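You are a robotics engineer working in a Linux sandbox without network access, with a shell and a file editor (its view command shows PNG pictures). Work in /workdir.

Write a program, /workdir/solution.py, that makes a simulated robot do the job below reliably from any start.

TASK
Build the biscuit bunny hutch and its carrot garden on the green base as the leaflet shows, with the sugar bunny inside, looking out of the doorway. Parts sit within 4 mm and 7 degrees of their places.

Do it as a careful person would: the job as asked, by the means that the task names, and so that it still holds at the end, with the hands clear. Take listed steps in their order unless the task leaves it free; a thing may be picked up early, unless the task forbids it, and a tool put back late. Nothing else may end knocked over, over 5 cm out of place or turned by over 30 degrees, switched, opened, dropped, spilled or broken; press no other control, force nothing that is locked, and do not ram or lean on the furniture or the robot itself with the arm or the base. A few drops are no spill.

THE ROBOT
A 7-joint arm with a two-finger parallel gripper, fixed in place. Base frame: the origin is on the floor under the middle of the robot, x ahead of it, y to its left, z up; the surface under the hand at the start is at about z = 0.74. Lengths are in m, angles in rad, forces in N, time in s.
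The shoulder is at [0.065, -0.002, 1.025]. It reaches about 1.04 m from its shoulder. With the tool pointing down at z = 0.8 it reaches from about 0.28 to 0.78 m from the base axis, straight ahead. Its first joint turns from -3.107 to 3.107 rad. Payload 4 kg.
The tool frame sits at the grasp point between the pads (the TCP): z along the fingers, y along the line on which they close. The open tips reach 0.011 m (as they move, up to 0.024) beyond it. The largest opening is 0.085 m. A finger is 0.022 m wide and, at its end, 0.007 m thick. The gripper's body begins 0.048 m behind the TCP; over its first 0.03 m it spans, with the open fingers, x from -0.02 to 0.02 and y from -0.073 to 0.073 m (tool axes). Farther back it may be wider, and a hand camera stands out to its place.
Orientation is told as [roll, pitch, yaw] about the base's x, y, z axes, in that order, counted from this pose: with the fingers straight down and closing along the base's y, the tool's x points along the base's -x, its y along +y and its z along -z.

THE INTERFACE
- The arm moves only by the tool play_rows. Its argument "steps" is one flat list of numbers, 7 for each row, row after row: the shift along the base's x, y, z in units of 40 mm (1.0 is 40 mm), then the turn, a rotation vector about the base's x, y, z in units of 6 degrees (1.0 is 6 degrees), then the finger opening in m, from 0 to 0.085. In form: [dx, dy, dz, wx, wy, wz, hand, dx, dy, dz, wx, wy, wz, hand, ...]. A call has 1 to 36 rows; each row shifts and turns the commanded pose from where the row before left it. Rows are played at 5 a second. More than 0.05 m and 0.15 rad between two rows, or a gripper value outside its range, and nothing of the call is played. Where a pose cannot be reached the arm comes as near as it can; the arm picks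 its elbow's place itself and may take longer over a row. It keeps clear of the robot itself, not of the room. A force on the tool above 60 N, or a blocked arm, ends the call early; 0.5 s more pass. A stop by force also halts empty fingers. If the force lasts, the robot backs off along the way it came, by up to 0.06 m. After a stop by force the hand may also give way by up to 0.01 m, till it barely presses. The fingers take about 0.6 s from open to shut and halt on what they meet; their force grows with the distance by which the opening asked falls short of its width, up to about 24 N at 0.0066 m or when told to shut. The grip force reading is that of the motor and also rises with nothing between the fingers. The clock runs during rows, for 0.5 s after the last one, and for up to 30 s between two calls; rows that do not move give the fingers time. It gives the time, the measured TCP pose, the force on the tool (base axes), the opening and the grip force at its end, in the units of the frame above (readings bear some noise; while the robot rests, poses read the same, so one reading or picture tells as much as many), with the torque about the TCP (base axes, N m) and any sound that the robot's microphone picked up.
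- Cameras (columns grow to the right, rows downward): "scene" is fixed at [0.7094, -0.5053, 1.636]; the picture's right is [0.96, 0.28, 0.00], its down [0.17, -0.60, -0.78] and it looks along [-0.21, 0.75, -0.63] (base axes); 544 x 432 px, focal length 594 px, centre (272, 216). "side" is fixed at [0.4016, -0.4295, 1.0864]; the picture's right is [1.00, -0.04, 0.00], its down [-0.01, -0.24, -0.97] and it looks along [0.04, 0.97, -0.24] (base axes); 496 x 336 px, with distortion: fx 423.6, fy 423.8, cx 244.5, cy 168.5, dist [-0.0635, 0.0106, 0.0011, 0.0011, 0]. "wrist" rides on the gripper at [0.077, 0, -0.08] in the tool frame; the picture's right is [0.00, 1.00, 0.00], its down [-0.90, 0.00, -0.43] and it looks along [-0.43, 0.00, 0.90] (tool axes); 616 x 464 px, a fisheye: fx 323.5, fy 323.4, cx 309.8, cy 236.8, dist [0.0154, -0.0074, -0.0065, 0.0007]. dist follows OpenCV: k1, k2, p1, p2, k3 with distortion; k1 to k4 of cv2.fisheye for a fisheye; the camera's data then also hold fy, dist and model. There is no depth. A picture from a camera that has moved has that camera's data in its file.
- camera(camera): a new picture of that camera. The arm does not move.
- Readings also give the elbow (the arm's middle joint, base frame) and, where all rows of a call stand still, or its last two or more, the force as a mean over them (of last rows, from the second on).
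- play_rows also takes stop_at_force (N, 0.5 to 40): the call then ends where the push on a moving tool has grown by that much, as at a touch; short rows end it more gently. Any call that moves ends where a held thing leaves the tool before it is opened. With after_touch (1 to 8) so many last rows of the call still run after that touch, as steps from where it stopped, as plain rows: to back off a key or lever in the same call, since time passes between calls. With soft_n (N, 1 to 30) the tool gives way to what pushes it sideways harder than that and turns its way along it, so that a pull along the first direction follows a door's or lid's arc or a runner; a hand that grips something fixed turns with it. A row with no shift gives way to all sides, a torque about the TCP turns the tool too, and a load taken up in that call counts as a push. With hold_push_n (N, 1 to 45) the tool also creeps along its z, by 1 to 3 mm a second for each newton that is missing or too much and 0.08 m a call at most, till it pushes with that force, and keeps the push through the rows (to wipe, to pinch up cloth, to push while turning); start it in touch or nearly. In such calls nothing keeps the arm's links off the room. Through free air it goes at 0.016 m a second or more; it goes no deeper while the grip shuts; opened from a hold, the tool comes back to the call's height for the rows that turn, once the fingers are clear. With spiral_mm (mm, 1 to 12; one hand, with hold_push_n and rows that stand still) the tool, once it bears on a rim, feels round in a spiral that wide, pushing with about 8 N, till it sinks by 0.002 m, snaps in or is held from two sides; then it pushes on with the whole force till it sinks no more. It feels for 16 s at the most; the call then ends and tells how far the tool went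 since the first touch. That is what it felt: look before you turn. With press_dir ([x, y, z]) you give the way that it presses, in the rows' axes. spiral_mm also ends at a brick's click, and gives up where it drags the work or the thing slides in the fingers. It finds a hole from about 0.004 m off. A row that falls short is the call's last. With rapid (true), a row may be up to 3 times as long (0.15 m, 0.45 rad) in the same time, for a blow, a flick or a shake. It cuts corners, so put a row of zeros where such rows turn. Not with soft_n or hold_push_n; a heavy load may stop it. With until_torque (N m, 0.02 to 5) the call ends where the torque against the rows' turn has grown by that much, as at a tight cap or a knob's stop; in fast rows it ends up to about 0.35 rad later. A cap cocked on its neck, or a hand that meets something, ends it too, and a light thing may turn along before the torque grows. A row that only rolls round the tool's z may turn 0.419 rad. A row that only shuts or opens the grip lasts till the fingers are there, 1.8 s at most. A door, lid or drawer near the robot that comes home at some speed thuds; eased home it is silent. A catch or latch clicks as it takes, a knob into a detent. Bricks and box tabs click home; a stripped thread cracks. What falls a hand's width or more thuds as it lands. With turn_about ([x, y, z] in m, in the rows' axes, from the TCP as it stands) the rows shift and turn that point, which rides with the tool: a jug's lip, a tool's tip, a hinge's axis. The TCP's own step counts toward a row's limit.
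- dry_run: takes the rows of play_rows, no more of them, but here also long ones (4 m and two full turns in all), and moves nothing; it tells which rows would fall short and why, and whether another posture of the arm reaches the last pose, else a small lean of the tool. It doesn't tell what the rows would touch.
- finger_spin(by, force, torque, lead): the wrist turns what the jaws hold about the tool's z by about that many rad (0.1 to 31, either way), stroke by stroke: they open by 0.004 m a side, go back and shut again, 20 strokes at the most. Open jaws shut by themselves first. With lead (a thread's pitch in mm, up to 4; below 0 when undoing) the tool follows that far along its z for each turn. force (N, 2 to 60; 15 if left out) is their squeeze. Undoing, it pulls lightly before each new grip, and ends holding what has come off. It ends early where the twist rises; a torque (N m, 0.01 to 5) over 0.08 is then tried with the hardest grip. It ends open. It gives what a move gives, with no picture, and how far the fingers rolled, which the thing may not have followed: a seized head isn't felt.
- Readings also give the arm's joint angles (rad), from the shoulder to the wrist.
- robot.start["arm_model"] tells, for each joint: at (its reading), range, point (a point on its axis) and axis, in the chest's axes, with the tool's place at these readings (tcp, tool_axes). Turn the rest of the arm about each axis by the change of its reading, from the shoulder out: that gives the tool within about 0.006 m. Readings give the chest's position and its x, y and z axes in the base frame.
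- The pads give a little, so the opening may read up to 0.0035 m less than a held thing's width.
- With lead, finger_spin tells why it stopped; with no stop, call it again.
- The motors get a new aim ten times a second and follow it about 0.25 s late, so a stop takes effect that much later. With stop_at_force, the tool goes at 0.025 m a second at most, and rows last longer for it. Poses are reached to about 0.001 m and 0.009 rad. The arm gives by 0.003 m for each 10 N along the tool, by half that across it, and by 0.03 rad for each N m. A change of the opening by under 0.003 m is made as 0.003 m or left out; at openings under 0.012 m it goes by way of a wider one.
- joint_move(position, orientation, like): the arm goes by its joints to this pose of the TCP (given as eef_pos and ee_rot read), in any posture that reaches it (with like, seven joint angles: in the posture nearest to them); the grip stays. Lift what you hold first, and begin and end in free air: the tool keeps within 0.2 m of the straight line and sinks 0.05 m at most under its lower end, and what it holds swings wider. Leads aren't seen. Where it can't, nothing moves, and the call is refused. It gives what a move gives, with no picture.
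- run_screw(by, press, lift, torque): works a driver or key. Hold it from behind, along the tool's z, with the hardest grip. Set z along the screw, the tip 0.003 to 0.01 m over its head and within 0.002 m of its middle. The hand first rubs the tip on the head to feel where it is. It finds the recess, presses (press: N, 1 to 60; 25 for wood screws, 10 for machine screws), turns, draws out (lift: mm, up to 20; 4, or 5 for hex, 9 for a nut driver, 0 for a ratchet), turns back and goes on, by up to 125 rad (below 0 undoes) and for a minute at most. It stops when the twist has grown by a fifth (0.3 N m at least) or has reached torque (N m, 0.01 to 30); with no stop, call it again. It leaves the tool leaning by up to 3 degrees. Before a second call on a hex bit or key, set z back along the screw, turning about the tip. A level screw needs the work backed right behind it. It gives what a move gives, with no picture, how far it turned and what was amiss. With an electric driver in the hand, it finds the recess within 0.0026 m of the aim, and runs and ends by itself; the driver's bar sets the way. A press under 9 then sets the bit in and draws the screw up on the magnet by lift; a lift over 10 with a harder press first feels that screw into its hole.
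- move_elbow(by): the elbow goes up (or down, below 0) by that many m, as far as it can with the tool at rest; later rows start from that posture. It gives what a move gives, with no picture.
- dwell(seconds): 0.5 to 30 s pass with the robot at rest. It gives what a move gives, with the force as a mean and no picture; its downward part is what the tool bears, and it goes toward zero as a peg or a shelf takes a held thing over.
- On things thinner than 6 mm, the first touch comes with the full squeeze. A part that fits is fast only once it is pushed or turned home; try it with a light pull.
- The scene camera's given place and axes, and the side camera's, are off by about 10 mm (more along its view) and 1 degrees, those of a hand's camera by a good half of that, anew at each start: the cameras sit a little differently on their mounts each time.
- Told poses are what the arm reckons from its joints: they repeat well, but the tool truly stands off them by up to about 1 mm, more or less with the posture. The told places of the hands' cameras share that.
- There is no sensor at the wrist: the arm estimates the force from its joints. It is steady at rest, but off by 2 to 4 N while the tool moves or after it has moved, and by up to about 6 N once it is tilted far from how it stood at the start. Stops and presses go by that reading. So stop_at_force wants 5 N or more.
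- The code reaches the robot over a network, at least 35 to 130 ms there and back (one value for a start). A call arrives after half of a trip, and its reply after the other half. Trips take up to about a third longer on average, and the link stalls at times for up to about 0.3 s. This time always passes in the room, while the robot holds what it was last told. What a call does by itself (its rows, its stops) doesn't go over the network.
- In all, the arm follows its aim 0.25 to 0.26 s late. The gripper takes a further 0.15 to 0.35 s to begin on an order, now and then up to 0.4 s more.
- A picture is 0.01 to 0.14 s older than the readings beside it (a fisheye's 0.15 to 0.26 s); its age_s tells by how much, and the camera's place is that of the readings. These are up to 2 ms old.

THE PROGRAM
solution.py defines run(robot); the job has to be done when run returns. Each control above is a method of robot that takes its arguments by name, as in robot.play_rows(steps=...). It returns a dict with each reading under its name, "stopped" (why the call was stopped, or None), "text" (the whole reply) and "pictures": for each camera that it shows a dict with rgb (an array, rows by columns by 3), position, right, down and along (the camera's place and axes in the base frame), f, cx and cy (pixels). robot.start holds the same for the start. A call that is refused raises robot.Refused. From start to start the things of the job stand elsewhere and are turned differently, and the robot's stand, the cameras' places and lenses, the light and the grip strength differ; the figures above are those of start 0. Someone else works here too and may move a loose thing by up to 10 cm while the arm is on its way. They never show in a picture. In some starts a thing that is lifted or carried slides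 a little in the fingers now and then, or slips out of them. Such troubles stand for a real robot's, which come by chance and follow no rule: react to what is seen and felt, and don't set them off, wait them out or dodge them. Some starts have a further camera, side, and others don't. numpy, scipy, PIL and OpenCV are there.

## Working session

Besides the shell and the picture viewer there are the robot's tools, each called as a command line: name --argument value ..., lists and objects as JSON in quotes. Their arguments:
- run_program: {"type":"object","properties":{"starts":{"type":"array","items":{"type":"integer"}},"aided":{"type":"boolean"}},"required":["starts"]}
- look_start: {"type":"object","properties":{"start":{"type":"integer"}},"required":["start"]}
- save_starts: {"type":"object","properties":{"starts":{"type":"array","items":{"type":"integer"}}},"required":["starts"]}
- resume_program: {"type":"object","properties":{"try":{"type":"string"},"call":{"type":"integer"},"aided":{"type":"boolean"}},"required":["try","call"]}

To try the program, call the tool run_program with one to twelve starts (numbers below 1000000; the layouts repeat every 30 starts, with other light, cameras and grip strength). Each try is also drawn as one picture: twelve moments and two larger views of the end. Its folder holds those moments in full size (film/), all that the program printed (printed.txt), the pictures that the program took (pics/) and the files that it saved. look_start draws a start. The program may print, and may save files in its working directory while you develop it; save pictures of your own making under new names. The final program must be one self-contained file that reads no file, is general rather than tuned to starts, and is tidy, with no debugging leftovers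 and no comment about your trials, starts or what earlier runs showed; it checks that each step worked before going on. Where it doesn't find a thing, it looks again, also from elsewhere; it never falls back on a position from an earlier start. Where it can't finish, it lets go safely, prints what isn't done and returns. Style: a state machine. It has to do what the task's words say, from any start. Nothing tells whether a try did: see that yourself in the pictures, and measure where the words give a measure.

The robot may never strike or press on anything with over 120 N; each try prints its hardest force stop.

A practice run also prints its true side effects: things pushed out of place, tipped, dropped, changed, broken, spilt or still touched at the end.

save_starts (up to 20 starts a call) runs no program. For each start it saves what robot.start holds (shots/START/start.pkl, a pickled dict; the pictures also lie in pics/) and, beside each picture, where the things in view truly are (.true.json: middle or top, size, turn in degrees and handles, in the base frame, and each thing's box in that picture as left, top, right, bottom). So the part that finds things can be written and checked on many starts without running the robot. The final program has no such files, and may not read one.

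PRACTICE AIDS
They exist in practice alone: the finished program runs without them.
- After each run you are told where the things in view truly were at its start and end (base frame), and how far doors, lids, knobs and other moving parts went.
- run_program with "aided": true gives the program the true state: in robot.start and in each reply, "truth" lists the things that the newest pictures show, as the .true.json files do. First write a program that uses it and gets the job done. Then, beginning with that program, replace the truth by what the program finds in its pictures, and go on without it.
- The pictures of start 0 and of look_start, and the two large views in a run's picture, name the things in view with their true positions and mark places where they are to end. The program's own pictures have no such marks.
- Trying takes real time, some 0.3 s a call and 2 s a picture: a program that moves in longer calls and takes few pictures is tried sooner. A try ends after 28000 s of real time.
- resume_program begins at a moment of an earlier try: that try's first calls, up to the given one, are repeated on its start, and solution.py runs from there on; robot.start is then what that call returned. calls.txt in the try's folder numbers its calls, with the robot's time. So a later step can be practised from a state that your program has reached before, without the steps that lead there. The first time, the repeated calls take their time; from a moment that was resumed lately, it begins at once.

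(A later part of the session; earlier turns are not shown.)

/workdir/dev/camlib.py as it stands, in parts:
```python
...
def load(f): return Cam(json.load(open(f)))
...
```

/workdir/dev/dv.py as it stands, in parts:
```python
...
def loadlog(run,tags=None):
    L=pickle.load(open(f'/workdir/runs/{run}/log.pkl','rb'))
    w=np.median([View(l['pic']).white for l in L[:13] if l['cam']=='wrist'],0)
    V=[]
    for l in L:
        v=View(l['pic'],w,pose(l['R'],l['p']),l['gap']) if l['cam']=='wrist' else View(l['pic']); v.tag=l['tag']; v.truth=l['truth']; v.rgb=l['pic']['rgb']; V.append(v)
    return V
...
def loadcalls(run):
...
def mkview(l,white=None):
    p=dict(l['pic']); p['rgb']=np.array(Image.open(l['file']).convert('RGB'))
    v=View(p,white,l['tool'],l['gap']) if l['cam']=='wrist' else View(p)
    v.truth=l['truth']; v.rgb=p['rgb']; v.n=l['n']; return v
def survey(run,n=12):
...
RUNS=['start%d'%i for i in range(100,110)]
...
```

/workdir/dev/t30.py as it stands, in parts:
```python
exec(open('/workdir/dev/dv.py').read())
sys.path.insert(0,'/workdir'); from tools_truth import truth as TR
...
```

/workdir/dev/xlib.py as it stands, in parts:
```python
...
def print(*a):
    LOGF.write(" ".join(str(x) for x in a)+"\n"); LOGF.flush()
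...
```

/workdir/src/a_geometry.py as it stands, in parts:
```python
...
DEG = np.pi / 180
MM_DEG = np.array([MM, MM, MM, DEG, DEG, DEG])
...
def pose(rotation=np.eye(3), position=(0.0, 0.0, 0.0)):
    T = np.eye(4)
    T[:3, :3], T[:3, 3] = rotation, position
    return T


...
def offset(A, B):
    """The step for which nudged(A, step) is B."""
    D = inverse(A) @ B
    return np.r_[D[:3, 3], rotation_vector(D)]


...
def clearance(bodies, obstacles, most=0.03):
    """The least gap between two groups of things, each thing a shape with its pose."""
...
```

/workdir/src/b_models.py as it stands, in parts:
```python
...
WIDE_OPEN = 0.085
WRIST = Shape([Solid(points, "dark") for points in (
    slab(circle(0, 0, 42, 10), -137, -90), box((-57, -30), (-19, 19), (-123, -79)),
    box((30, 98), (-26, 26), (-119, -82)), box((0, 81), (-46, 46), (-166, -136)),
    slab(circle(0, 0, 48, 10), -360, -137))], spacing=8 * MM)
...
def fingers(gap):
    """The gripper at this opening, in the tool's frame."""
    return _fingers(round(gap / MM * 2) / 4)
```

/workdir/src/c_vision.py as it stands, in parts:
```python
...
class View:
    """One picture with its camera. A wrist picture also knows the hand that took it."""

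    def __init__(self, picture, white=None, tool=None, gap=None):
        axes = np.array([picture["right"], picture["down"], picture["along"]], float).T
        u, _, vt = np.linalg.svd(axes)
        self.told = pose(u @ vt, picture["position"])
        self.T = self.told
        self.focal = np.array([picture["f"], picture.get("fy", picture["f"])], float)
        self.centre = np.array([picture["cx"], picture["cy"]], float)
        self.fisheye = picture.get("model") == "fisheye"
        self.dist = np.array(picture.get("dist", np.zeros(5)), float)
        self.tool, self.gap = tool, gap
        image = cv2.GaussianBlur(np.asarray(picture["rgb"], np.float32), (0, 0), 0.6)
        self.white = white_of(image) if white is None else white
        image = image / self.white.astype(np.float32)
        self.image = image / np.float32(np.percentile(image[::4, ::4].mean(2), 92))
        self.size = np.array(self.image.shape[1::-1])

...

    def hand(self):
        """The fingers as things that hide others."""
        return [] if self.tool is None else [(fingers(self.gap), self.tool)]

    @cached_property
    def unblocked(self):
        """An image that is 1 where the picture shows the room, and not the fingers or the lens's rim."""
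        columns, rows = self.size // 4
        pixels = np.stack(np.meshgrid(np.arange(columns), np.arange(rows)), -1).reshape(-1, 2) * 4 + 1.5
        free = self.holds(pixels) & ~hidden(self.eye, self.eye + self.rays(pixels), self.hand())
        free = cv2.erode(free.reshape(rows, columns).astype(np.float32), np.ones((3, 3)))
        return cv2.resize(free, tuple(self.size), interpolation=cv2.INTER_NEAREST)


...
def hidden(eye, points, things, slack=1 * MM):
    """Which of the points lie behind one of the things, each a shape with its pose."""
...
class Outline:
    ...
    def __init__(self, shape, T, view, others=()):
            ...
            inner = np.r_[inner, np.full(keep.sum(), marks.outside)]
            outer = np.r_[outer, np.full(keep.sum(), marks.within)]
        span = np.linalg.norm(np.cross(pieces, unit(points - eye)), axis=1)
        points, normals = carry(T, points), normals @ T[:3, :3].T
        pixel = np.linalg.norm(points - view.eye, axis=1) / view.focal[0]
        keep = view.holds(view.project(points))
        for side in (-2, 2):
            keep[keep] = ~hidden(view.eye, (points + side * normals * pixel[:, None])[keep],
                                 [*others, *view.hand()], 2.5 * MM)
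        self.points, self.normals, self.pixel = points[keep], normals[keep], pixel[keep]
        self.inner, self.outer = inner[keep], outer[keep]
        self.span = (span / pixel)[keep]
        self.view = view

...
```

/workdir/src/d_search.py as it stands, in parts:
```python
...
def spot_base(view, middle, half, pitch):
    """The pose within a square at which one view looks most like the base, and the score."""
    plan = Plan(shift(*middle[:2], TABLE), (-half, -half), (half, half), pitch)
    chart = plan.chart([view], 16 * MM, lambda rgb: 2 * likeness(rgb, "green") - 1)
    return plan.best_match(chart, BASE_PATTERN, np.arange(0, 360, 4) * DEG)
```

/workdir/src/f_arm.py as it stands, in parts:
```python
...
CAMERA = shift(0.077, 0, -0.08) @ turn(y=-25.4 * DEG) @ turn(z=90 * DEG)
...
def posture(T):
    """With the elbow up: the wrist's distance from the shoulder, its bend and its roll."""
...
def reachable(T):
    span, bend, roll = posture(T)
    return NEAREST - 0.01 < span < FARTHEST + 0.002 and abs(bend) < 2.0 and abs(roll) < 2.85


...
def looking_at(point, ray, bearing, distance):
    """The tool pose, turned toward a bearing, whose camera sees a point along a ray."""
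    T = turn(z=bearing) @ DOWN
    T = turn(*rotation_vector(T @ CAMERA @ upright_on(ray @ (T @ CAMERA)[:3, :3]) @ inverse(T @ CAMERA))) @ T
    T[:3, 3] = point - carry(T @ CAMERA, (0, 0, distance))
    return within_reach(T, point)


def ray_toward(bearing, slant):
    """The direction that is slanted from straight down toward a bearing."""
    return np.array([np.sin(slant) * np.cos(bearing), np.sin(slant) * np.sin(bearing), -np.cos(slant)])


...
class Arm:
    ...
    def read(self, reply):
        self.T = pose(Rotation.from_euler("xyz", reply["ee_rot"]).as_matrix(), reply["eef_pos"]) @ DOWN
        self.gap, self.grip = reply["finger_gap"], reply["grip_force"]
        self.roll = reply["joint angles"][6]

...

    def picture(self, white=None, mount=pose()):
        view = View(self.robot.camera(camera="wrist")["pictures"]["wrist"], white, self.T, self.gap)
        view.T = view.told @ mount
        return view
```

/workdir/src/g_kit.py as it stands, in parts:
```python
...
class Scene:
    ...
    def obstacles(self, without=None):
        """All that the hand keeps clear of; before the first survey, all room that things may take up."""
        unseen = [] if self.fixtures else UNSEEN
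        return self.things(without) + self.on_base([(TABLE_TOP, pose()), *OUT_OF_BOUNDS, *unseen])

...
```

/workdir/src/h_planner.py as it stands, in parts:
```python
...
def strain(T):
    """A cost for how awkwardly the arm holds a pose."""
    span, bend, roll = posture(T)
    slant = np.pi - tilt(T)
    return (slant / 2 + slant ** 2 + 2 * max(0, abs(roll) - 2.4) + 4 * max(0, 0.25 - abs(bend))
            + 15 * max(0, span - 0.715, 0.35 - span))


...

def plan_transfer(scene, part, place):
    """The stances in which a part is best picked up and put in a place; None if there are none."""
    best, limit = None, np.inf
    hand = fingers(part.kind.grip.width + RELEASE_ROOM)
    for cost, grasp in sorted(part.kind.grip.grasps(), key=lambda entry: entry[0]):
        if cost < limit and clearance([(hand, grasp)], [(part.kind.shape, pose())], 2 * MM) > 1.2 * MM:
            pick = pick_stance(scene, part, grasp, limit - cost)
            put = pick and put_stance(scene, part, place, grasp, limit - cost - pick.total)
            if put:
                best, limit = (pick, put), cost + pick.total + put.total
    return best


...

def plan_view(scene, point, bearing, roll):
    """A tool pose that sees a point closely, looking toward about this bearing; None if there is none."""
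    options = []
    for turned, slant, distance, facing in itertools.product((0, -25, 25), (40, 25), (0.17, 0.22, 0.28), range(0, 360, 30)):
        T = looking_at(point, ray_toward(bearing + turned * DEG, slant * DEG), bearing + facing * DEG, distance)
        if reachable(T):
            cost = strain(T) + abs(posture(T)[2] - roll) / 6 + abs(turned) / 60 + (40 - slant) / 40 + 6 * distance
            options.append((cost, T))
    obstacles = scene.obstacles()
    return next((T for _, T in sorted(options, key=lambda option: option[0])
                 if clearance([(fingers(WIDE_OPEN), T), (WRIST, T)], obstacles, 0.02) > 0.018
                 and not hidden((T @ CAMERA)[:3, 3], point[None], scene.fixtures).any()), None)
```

```bash
cd /workdir && cat dev/x5.py; ls shots | head -50; ls runs/010_start22; ls view | tail -30
```

```text
def run(robot):
    a=Arm(robot); T=robot.start['truth']; D=np.radians
    try: job(robot,a,T,D)
    finally: a.save()
def job(robot,a,T,D):
    def best(p,h,n=2):
        hs=[h+k*2*np.pi/n for k in range(n)]
        return min(hs,key=lambda h:abs(rel_yaw(p,rz(h)@R0)))
    def test(name,k,deep,gap,dh,asks,tag):
        t=find(T,name)[k]
        h=best(np.array(t['centre']),D(t['yaw'])+dh); R=rz(h)@R0; tip=tip_reach(gap)
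        a.go([*a.p[:2],0.9]); fly(a,np.array([*t['centre'][:2],0.86]),R,g=gap+0.01); a.pic(tag=tag+' hover')
        t=min(find(a.truth,name),key=lambda u:np.linalg.norm(np.array(u['centre'])-t['centre']))
        p=np.array([*t['centre'][:2],t['foot_top_z'][0]+deep+tip]); a.go(p+[0,0,.03],R); a.go(p,R,step=0.01,hold=1); a.pic(tag=tag+' open')
        for g in asks:
            o=robot.play_rows(steps=[0,0,0,0,0,0,g/1000]*5); a.take(o); a.g=g/1000; s='ASK %s %.1f gap %.1f grip %.1f'%(tag,g,o['finger_gap']*1000,o['grip_force']); a.pic(tag=tag+' ask %.1f'%g)
            o=robot.play_rows(steps=[0,0,.1,0,0,0,g/1000]*2+[0,0,0,0,0,0,g/1000]*2); a.take(o); a.pic(tag=tag+' up %.1f'%g)
            u=min(find(a.truth,name),key=lambda u:np.linalg.norm(np.array(u['centre'])-t['centre']))
            s+=' | up gap %.1f grip %.1f z %.3f %s %s'%(o['finger_gap']*1000,o['grip_force'],u['foot_top_z'][0],u['size'],o['stopped'])
            o=robot.play_rows(steps=[0,0,-.1,0,0,0,g/1000]*2+[0,0,0,0,0,0,g/1000]+[0,0,0,0,0,0,gap+0.01]*3); a.take(o); a.g=gap+0.01; a.pic(tag=tag+' rel %.1f'%g)
            print(s,'| open gap %.1f grip %.1f'%(o['finger_gap']*1000,o['grip_force']))
    first=abs(find(T,'garden base')[0]['centre'][0]-0.377)<0.002
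    test('biscuit roof',0,0.009,0.014,0,[15.5,15,14.5,14,13.5,13,12.5,12,11.5,11,10,9] if first else [14.5,14,13.5,13],'roof')
    test('wafer roll',0,0.002,0.013,np.pi/2,[14,13.5,13,12.5,12,11.5,11,10.5,10,9,8] if first else [13,12.5,12,11.5],'roll')
    a.go([*a.p[:2],0.9])
0
1
10
11
12
13
14
15
16
17
18
19
2
20
21
22
23
24
25
26
27
28
29
3
30
31
32
37
39
4
5
6
60
62
67
7
8
9
calls.txt
dev.txt
film
film.png
log.pkl
pics
printed.txt
solution.py
a.png
b.png
c.png
scenes0.png
scenes12.png
scenes18.png
scenes21.png
scenes6.png
wrists0.png
wrists18.png
wrists9.png
```

```bash
cd /workdir && (timeout 560 python dev/t30.py $(seq 3 16) > /tmp/p1.txt 2>&1 &) ; timeout 560 python dev/t30.py $(seq 17 29) > /tmp/p2.txt 2>&1; sleep 5; cat /tmp/p1.txt /tmp/p2.txt; cat runs/010_start22/calls.txt | head -20; python - <<'E'
import json
print(json.load(open('/workdir/shots/2/pics/000_scene.true.json'))['things'][-3:])
E
```

```text
 3 wall:2.0t30  3s
 4 wall:2.2t30  7s
 5 wall:2.0t30  4s
 6 wall:2.0t20l2  3s
 7 unny:NONE wall:1.9t30  2s
 8 wall:2.0t30  4s
 9 able:0.6t10l1 wall:2.0t30 able:0.3t1l1 rrot:2.2t40l2  12s
10 wall:2.0t30  2s
11 wall:2.1t30  3s
12 wall:2.0t30  6s
13 wall:2.1t30  3s
14 wall:2.3t30  2s
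17 able:0.8t10l2 wall:2.0t30  3s
18 able:0.7t3l3 wall:1.7t20  3s
19 wall:2.1t30  4s
20 able:NONE wall:2.0t30 able:0.5t2l2  4s
21 wall:2.0t30  4s
22 wall:2.0t30 rrot:1.8t40  6s
23 wall:2.2t20l4  3s
24 wall:2.1t30  5s
25 wall:2.2t30  2s
26 wall:2.1t10l1L1  3s
27 wall:1.9t20l4  4s
28 wall:1.6t11l3  4s
29 wall:2.0t30  3s
1 1.1 s play_rows
2 3.3 s play_rows
3 3.4 s camera
4 4.3 s play_rows
5 5.8 s play_rows
6 5.9 s camera
7 7.9 s play_rows
8 7.9 s camera
9 9.3 s play_rows
10 9.3 s camera
11 11.5 s play_rows
12 11.5 s camera
13 13.5 s play_rows
14 13.6 s camera
15 15.0 s play_rows
16 15.0 s camera
17 17.2 s play_rows
18 17.2 s camera
19 19.2 s play_rows
20 19.3 s camera
[{'name': 'biscuit roof', 'centre': [0.354, 0.417, 0.757], 'size': [0.054, 0.098, 0.023], 'yaw': -45.0, 'tilt': 0, 'foot_top_z': [0.745, 0.768], 'box': [205, 246, 268, 280]}, {'name': 'wafer roll', 'centre': [0.502, 0.201, 0.746], 'size': [0.013, 0.09, 0.013], 'yaw': 93.0, 'tilt': 0, 'foot_top_z': [0.74, 0.753], 'box': [242, 365, 307, 390]}, {'name': 'sugar bunny', 'centre': [0.407, 0.296, 0.77], 'size': [0.026, 0.026, 0.051], 'yaw': -33.0, 'tilt': 0, 'foot_top_z': [0.745, 0.796], 'box': [229, 290, 246, 322]}]
```

```bash
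cd /workdir && cat /tmp/p1.txt | tail -3; cut -c1-150 runs/010_start5/printed.txt; sed -n 1,200p dev/x4.py | cut -c1-260
```

```text
14 wall:2.3t30  2s
15 wall:2.2t30  2s
16 able:2.0t5l5L4 wall:2.1t30 ence:2.3t5l5L5  10s
def run(robot):
    a=Arm(robot); T=robot.start['truth']; D=np.radians
    try: job(robot,a,T,D)
    finally: a.save()
def job(robot,a,T,D):
    a.log.append(dict(tag='start',cam='wrist',pic=robot.start['pictures']['wrist'],p=a.p,R=a.R,truth=T,gap=0.085))
    b=find(T,'garden base')[0]; c=np.array([*b['centre'][:2],0]); yaw=np.radians(b['yaw']); G=rz(yaw); W=lambda *p:c+G@np.array(p)
    def view(t,h,tilt,d,tag,zs=0.9):
        p,R=look_pose(t,yaw+D(h),D(tilt),d)
        for k in range(40):
            if reach(p,R)<0.72: break
            az=azim(p,R); Q=rv(np.array([np.sin(az),-np.cos(az),0])*D(1)); R=Q@R; p=t+Q@(p-t)
        fly(a,p,R,step=0.04,turn=0.14); a.pic(tag=tag)
    for u,v,h,tilt,d in [(-0.16,-0.07,0,0,0.33),(-0.02,0,0,-15,0.2),(0.06,-0.07,0,0,0.33),(0.30,-0.07,0,0,0.33),(0.30,-0.11,-90,-10,0.33),(0.08,-0.13,-90,-5,0.33),(0.03,0,-90,-25,0.22),(-0.2,-0.1,-90,-10,0.33),(-0.23,-0.07,-180,0,0.33),(0,0,-180,10,0.22),(0,-0
        view(W(u,v,0.756),h,tilt,d,'survey')
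    V=[View(l['pic'],None,pose(l['R'],l['p']),l['gap']) for l in a.log]
    B,M=calibrate(shift(c[0],c[1],0.74)@turn(z=yaw),V); print('base',B[:3,3],np.degrees(heading(B)),b)
    c=np.array([*B[:2,3],0]); yaw=heading(B); G=rz(yaw); W=lambda *p:c+G@np.array(p)
    def best(p,h,n=2):
        hs=[h+k*2*np.pi/n for k in range(n)]
        return min(hs,key=lambda h:abs(rel_yaw(p,rz(h)@R0)))
    def settle(p,R):
        a.go(p,R,hold=1)
        if np.linalg.norm(a.p-p)>0.0005: a.go(p,R,hold=1)
    def move(t,deep,gap,h,dest,R2,tag,lift=0.03,carryz=0.93,open_by=0.008,extra=0.003,ap=None):
        R=rz(h)@R0; tip=tip_reach(gap)
        p=np.array([*t['centre'][:2],t['foot_top_z'][0]+deep+tip])
        if a.p[2]<carryz-0.002: a.go([*a.p[:2],carryz])
        fly(a,np.array([*p[:2],carryz]),R,g=gap+0.014)
        top=np.array([*p[:2],t['foot_top_z'][1]+tip+0.012]); settle(top,R); a.pic(tag=tag+' hover')
        a.go(p,R,step=0.01,hold=1); a.pic(tag=tag+' around')
        a.go(a.p,a.R,g=0.0,hold=3); print('GRIP',tag,a.o['text']); a.pic(tag=tag+' gripped')
        a.go(p+[0,0,lift],R,step=0.008,hold=1); a.pic(tag=tag+' lifted')
        a.go([*p[:2],carryz],R)
        q=dest+R2[:,2]*-(deep+tip); ap=np.array([0,0,1.]) if ap is None else ap
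        fly(a,np.array([*(q+ap*0.02)[:2],carryz]),R2)
        settle(q+ap*0.02,R2); a.pic(tag=tag+' above')
        settle(q+ap*0.015,R2); a.pic(tag=tag+' above2')
        a.go(q-ap*extra,R2,step=0.003,stop_at_force=7); print('PUT',tag,((a.p-q)*1000).round(1),a.o['text']); a.pic(tag=tag+' put')
        a.go(a.p,a.R,g=gap+open_by,hold=3); a.pic(tag=tag+' released')
        a.go(a.p-R2[:,2]*0.04,a.R,step=0.015,hold=1); a.pic(tag=tag+' left')
    t=find(T,'sugar bunny')[0]; p=np.array(t['centre'])
    for k in (0,2,1,3):
        h=D(t['yaw'])+k*np.pi/2; h2=yaw+k*np.pi/2
        if abs(rel_yaw(p,rz(h)@R0))<2.8 and abs(rel_yaw(W(-.06,0,.8),rz(h2)@R0))<2.8: break
    move(t,0.006,0.026,h,W(-0.06,-0.005,0.752),rz(h2)@R0,'bunny',extra=0.008)
    def panel_move(t,deep,u,v,h2,tag):
        move(t,deep,0.007,best(np.array(t['centre']),D(t['yaw'])),W(u,v,0.744),rz(best(W(u,v,.8),yaw+h2))@R0,tag,lift=0.03,carryz=0.97,extra=0.006)
    panel_move(find(T,'window gable')[0],0.070,-0.06,0.037,0,'window')
    w=find(T,'biscuit wall')
    panel_move(w[0],0.040,-0.099,0,np.pi/2,'wall0'); panel_move(w[1],0.040,-0.021,0,np.pi/2,'wall1')
    panel_move(find(T,'doorway gable')[0],0.070,-0.06,-0.037,0,'door')
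    s=D(32.5)
    for t,side in zip(find(T,'biscuit roof'),(-1,1)):
        n=G@np.array([side*np.sin(s),0,np.cos(s)]); along=G@np.array([side*np.cos(s),0,-np.sin(s)])
        dest=W(-0.06+side*0.047,0,0.744+0.065)-along*0.028
        R2=G@rv([0,side*s,0])@rz(0 if side<0 else np.pi)@R0
        move(t,0.009,0.014,best(np.array(t['centre']),D(t['yaw'])),dest,R2,'roof%d'%side,carryz=0.96,ap=n,extra=0.006)
    t=find(T,'wafer roll')[0]
    move(t,0.0035,0.013,best(np.array(t['centre']),D(t['yaw'])+np.pi/2),W(-0.06,0,0.744+0.097),rz(yaw-np.pi/2)@R0,'roll',carryz=0.94,extra=0.006)
    cs=sorted(find(T,'marzipan carrot'),key=lambda t:np.hypot(t['centre'][0]-0.06,t['centre'][1]))
    for t,(u,v) in zip(cs[:3],[(0.04,0.019),(0.04,-0.019),(0.08,0.019)]):
        move(t,0.022,0.015,yaw+np.pi,W(u,v,0.744),rz(yaw+np.pi)@R0,'carrot',carryz=0.90,extra=0.006)
    for t,(u,v,h2) in zip(find(T,'sugar fence'),[(0.062,0.05,0),(0.112,0,np.pi/2),(0.062,-0.05,0)]):
        panel_move(t,0.020,u,v,h2,'fence')
    a.go([*a.p[:2],0.95],g=0.085)
    for u,v,h,tilt,d in [(0.0,0,-180,20,0.2),(0,0,-90,-20,0.22),(-0.06,0,0,10,0.22),(0,0,30,30,0.22)]:
        view(W(u,v,0.80),h,tilt,d,'end')
```

```bash
cd /workdir && grep ASK runs/010_start5/dev.txt | cut -c1-140; grep -A9 GRIP runs/009_start5/dev.txt | head -24 | cut -c1-200;  grep PUT runs/009_start5/dev.txt | cut -c1-200
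```

```text
ASK roof 15.5 gap 15.1 grip 0.1 | up gap 15.1 grip 0.1 z 0.745 [0.054, 0.098, 0.023] None | open gap 24.4 grip 0.0
ASK roof 15.0 gap 15.1 grip 0.1 | up gap 15.1 grip 0.0 z 0.745 [0.054, 0.098, 0.023] None | open gap 23.9 grip 0.2
ASK roof 14.5 gap 14.7 grip 1.2 | up gap 14.7 grip 1.9 z 0.753 [0.054, 0.098, 0.023] None | open gap 23.5 grip 0.1
ASK roof 14.0 gap 14.7 grip 2.9 | up gap 14.7 grip 3.0 z 0.753 [0.054, 0.098, 0.023] None | open gap 24.4 grip 0.2
ASK roof 13.5 gap 14.7 grip 3.6 | up gap 14.7 grip 3.4 z 0.753 [0.054, 0.098, 0.023] None | open gap 24.4 grip 0.1
ASK roof 13.0 gap 14.7 grip 3.1 | up gap 14.7 grip 3.9 z 0.753 [0.054, 0.098, 0.023] None | open gap 24.4 grip 0.1
ASK roof 12.5 gap 14.7 grip 6.1 | up gap 14.7 grip 6.1 z 0.753 [0.054, 0.098, 0.023] None | open gap 23.9 grip 0.1
ASK roof 12.0 gap 14.7 grip 7.0 | up gap 14.7 grip 7.0 z 0.753 [0.054, 0.098, 0.023] None | open gap 23.9 grip 0.2
ASK roof 11.5 gap 14.7 grip 9.4 | up gap 14.7 grip 9.3 z 0.753 [0.054, 0.098, 0.023] None | open gap 23.5 grip 0.0
ASK roof 11.0 gap 14.7 grip 10.1 | up gap 14.7 grip 9.9 z 0.753 [0.054, 0.098, 0.023] None | open gap 23.5 grip 0.1
ASK roof 10.0 gap 14.7 grip 13.7 | up gap 14.7 grip 15.0 z 0.753 [0.054, 0.098, 0.023] None | open gap 23.5 grip 0.0
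ASK roof 9.0 gap 14.5 grip 17.4 | up gap 14.5 grip 17.0 z 0.753 [0.054, 0.098, 0.023] None | open gap 24.4 grip 0.0
ASK roll 14.0 gap 14.5 grip 0.0 | up gap 14.5 grip 0.1 z 0.745 [0.013, 0.09, 0.013] None | open gap 23.5 grip 0.1
ASK roll 13.5 gap 13.7 grip 0.1 | up gap 13.7 grip 0.0 z 0.745 [0.013, 0.09, 0.013] None | open gap 23.5 grip 0.0
ASK roll 13.0 gap 13.7 grip 0.1 | up gap 13.7 grip 0.2 z 0.745 [0.013, 0.09, 0.013] None | open gap 23.5 grip 0.1
ASK roll 12.5 gap 12.4 grip 0.0 | up gap 12.4 grip 0.3 z 0.753 [0.013, 0.09, 0.013] None | open gap 23.5 grip 0.1
ASK roll 12.0 gap 12.0 grip 1.0 | up gap 12.0 grip 0.9 z 0.754 [0.013, 0.09, 0.013] None | open gap 22.9 grip 0.2
ASK roll 11.5 gap 12.0 grip 0.8 | up gap 12.0 grip 1.2 z 0.753 [0.013, 0.09, 0.013] None | open gap 23.1 grip 0.2
ASK roll 11.0 gap 11.5 grip 1.4 | up gap 11.5 grip 1.6 z 0.753 [0.013, 0.09, 0.013] None | open gap 22.5 grip 0.0
ASK roll 10.5 gap 11.5 grip 2.7 | up gap 11.5 grip 2.4 z 0.752 [0.013, 0.09, 0.013] None | open gap 23.1 grip 0.0
ASK roll 10.0 gap 11.1 grip 2.8 | up gap 11.1 grip 3.5 z 0.753 [0.013, 0.09, 0.013] None | open gap 23.1 grip 0.1
ASK roll 9.0 gap 10.5 grip 6.7 | up gap 10.5 grip 6.6 z 0.753 [0.013, 0.09, 0.013] None | open gap 23.1 grip 0.0
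ASK roll 8.0 gap 10.5 grip 5.9 | up gap 10.5 grip 6.0 z 0.752 [0.013, 0.09, 0.013] None | open gap 23.1 grip 0.1
GRIP bunny time: 36.5
eef_pos: [0.3949, 0.2225, 0.7694]
ee_rot: [0.002, 0.0, 2.812]
force: [0.6, -1.1, 1.5]
mean force: [0.48, -1.14, 1.32]
wrist_torque: [0.25, -0.01, 0.07]
finger_gap: 0.0256
grip_force: 34.6
joint angles: [0.836, 0.675, 0.358, 2.014, -0.447, 0.529, -0.489]
elbow: [0.2423, 0.1931, 1.3521]
--
GRIP window time: 64.6
eef_pos: [0.2012, 0.6964, 0.8385]
ee_rot: [-0.007, -0.002, -0.821]
force: [0.5, -0.2, 0.4]
mean force: [0.49, -0.34, 0.24]
wrist_torque: [0.03, -0.07, -0.02]
finger_gap: 0.0053
grip_force: 32.5
joint angles: [1.347, 1.25, -0.131, 0.36, 0.122, 1.541, 0.927]
elbow: [0.1531, 0.388, 1.1578]
--
GRIP wall0 time: 88.4
eef_pos: [0.1271, 0.628, 0.8088]
PUT bunny [ 0.1  0.3 -1.9] time: 51.6
PUT window [0.2 0.8 0.6] time: 75.9
PUT wall0 [0.1 0.4 0.6] time: 101.4
PUT wall1 [ 0.4 -0.   0.1] time: 127.6
PUT door [ 0.7  0.2 -0.3] time: 154.3
PUT roof-1 [-0.2  0.3  1.2] time: 178.3
PUT roof1 [-2.9  2.5 -5.7] time: 211.3
PUT roll [-1.5  0.5 -0.3] time: 236.7
PUT carrot [-0.1  0.3 -0.3] time: 260.9
PUT carrot [ 0.3 -0.2 -0.2] time: 286.7
PUT carrot [ 0.4 -0.1  0.8] time: 310.9
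PUT fence [-0.2  0.3  0.8] time: 337.8
PUT fence [ 0.2 -0.1  9. ] time: 367.1
PUT fence [-0.1  0.5  0.6] time: 397.7
```

```bash
cd /workdir && python - <<'E'
import re
def sub(f,a,b,n=1):
    s=open(f).read(); assert s.count(a)>=1,(f,a); open(f,'w').write(s.replace(a,b) if n==0 else s.replace(a,b,n))
f='src/c_vision.py'
sub(f,'''    """One picture with its camera. A wrist picture also knows the hand that took it."""

    def __init__(self, picture, white=None, tool=None, gap=None):''','''    """One picture with its camera, and the things that stand right before it: the hand and its load."""

    def __init__(self, picture, white=None, hand=()):''')
sub(f,"        self.tool, self.gap = tool, gap\n","        self.hand = list(hand)\n")
sub(f,'''    def hand(self):
        """The fingers as things that hide others."""
        return [] if self.tool is None else [(fingers(self.gap), self.tool)]

''','')
sub(f,"self.hand())","self.hand)")
sub(f,"*view.hand()]","*view.hand]")
f='src/f_arm.py'
sub(f,'''    def picture(self, white=None, mount=pose()):
        view = View(self.robot.camera(camera="wrist")["pictures"]["wrist"], white, self.T, self.gap)
        view.T = view.told @ mount
        return view
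''','''    def snap(self):
        """A wrist picture, and the fingers as they stand in it."""
        return self.robot.camera(camera="wrist")["pictures"]["wrist"], [(fingers(self.gap), self.T)]
''')
f='src/h_planner.py'
sub(f,'''def plan_transfer(scene, part, place):
    """The stances in which a part is best picked up and put in a place; None if there are none."""
    best, limit = None, np.inf
''','''def plan_transfer(scene, part, place, limit=np.inf):
    """The cost and the stances of the best way to pick up a part and put it in a place; None if there is none."""
    best = None
''')
sub(f,'''                best, limit = (pick, put), cost + pick.total + put.total
''','''                limit = cost + pick.total + put.total
                best = limit, pick, put
''')
s=open(f).read(); s=s[:s.index('def plan_view')]+'''def has_room(scene, T):
    """Whether the arm can bring the open hand to a pose, well clear of everything."""
    return reachable(T) and clearance([(fingers(WIDE_OPEN), T), (WRIST, T)], scene.obstacles(), 0.02) > 0.018


def plan_overview(scene, point, bearing, slant, distance):
    """A tool pose that sees a point toward a bearing, from at least a distance; None if there is none."""
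    poses = (looking_at(point, ray_toward(bearing, slant), bearing, distance + more) for more in np.arange(0, 0.16, 0.03))
    return next((T for T in poses if has_room(scene, T)), None)


def plan_view(scene, point, bearings, roll, nearest=0.17):
    """A tool pose that sees a point closely, looking toward about one of the bearings; None if there is none."""
    options = []
    for bearing, turned, slant, more, facing in itertools.product(
            bearings, (0, -25, 25), (40, 25), (0, 0.05, 0.11), range(0, 360, 30)):
        ray = ray_toward(bearing + turned * DEG, slant * DEG)
        T = looking_at(point, ray, bearing + facing * DEG, nearest + more)
        bent = np.arccos(min(1, (T @ CAMERA)[:3, 2] @ ray))
        cost = strain(T) + abs(posture(T)[2] - roll) / 6 + abs(turned) / 60 + (40 - slant) / 40 + 6 * more + 2 * bent
        options.append((cost, T))
    return next((T for _, T in sorted(options, key=lambda option: option[0])
                 if has_room(scene, T) and not hidden((T @ CAMERA)[:3, 3], point[None], scene.fixtures).any()), None)
'''
open(f,'w').write(s)
f='dev/dv.py'
sub(f,"View(l['pic'],w,pose(l['R'],l['p']),l['gap']) if l['cam']=='wrist' else View(l['pic']); v.tag","View(l['pic'],w,[(fingers(l['gap']),pose(l['R'],l['p']))]) if l['cam']=='wrist' else View(l['pic']); v.tool=pose(l['R'],l['p']) if l['cam']=='wrist' else None; v.tag")
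sub(f,"v=View(p,white,l['tool'],l['gap']) if l['cam']=='wrist' else View(p)\n","v=View(p,white,[(fingers(l['gap']),l['tool'])]) if l['cam']=='wrist' else View(p)\n    v.tool=l['tool'] if l['cam']=='wrist' else None; v.gap=l['gap']\n")
sub('dev/t30.py',"a,b=r;","_,a,b=r;")
E
cat > /tmp/t.py <<'E'
exec(open('/workdir/dev/dv.py').read())
for run in RUNS:
    L,P=loadcalls(run); s,B=spot_base(View(L['start']['pictures']['scene']),np.array([.4,.1]),.75,.005)
    v=mkview(P[0]); s2,B2=spot_base(v,B[:3,3],.25,.003); s3,_=spot_base(v,B[:3,3]+[.6,-.3,0],.25,.003)
    print(run,'%.2f %.2f %.2f'%(s,s2,s3),offset(B,B2)/MM_DEG,L['start']['eef_pos'],L['start']['ee_rot'])
E
python /tmp/t.py
```

```text
start100 0.55 0.63 0.00 [-10.41  -4.09   0.     0.     0.     0.  ] [0.4576, 0.0451, 1.0274] [0.0, 0.0, 0.0]
start101 0.60 0.65 0.00 [-0.59 11.3   0.    0.    0.    0.  ] [0.0651, 0.3707, 1.0782] [0.0, 0.0, 0.0]
start102 0.48 0.70 0.02 [-25.48  -0.97   0.     0.     0.     0.  ] [0.435, 0.279, 1.0151] [0.0, 0.002, 0.002]
start103 0.55 0.61 0.01 [-31.8    1.26   0.     0.     0.     0.  ] [0.0665, 0.4465, 1.067] [0.002, 0.0, 0.0]
start104 0.50 0.64 0.02 [14.86  0.45  0.    0.    0.    0.  ] [0.1839, 0.4215, 1.0131] [0.0, -0.002, 0.0]
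start105 0.47 0.59 0.02 [10.62  0.52  0.    0.    0.   -4.  ] [0.4494, 0.0978, 1.0877] [0.001, 0.0, -0.002]
start106 0.51 0.58 0.03 [-19.77  12.42   0.     0.     0.     0.  ] [0.248, 0.3672, 1.08] [-0.002, 0.0, 0.0]
start107 0.39 0.60 0.03 [ 45.97 -40.41   0.     0.     0.     0.  ] [0.1085, 0.4115, 1.0138] [0.001, 0.002, -0.004]
start108 0.50 0.59 0.02 [-14.76   5.21   0.     0.     0.     0.  ] [0.1028, 0.4488, 1.0025] [0.002, 0.0, 0.0]
start109 0.45 0.57 0.01 [  3.92 -18.46   0.     0.     0.     0.  ] [0.3696, 0.2736, 1.0686] [0.0, -0.002, 0.0]
```

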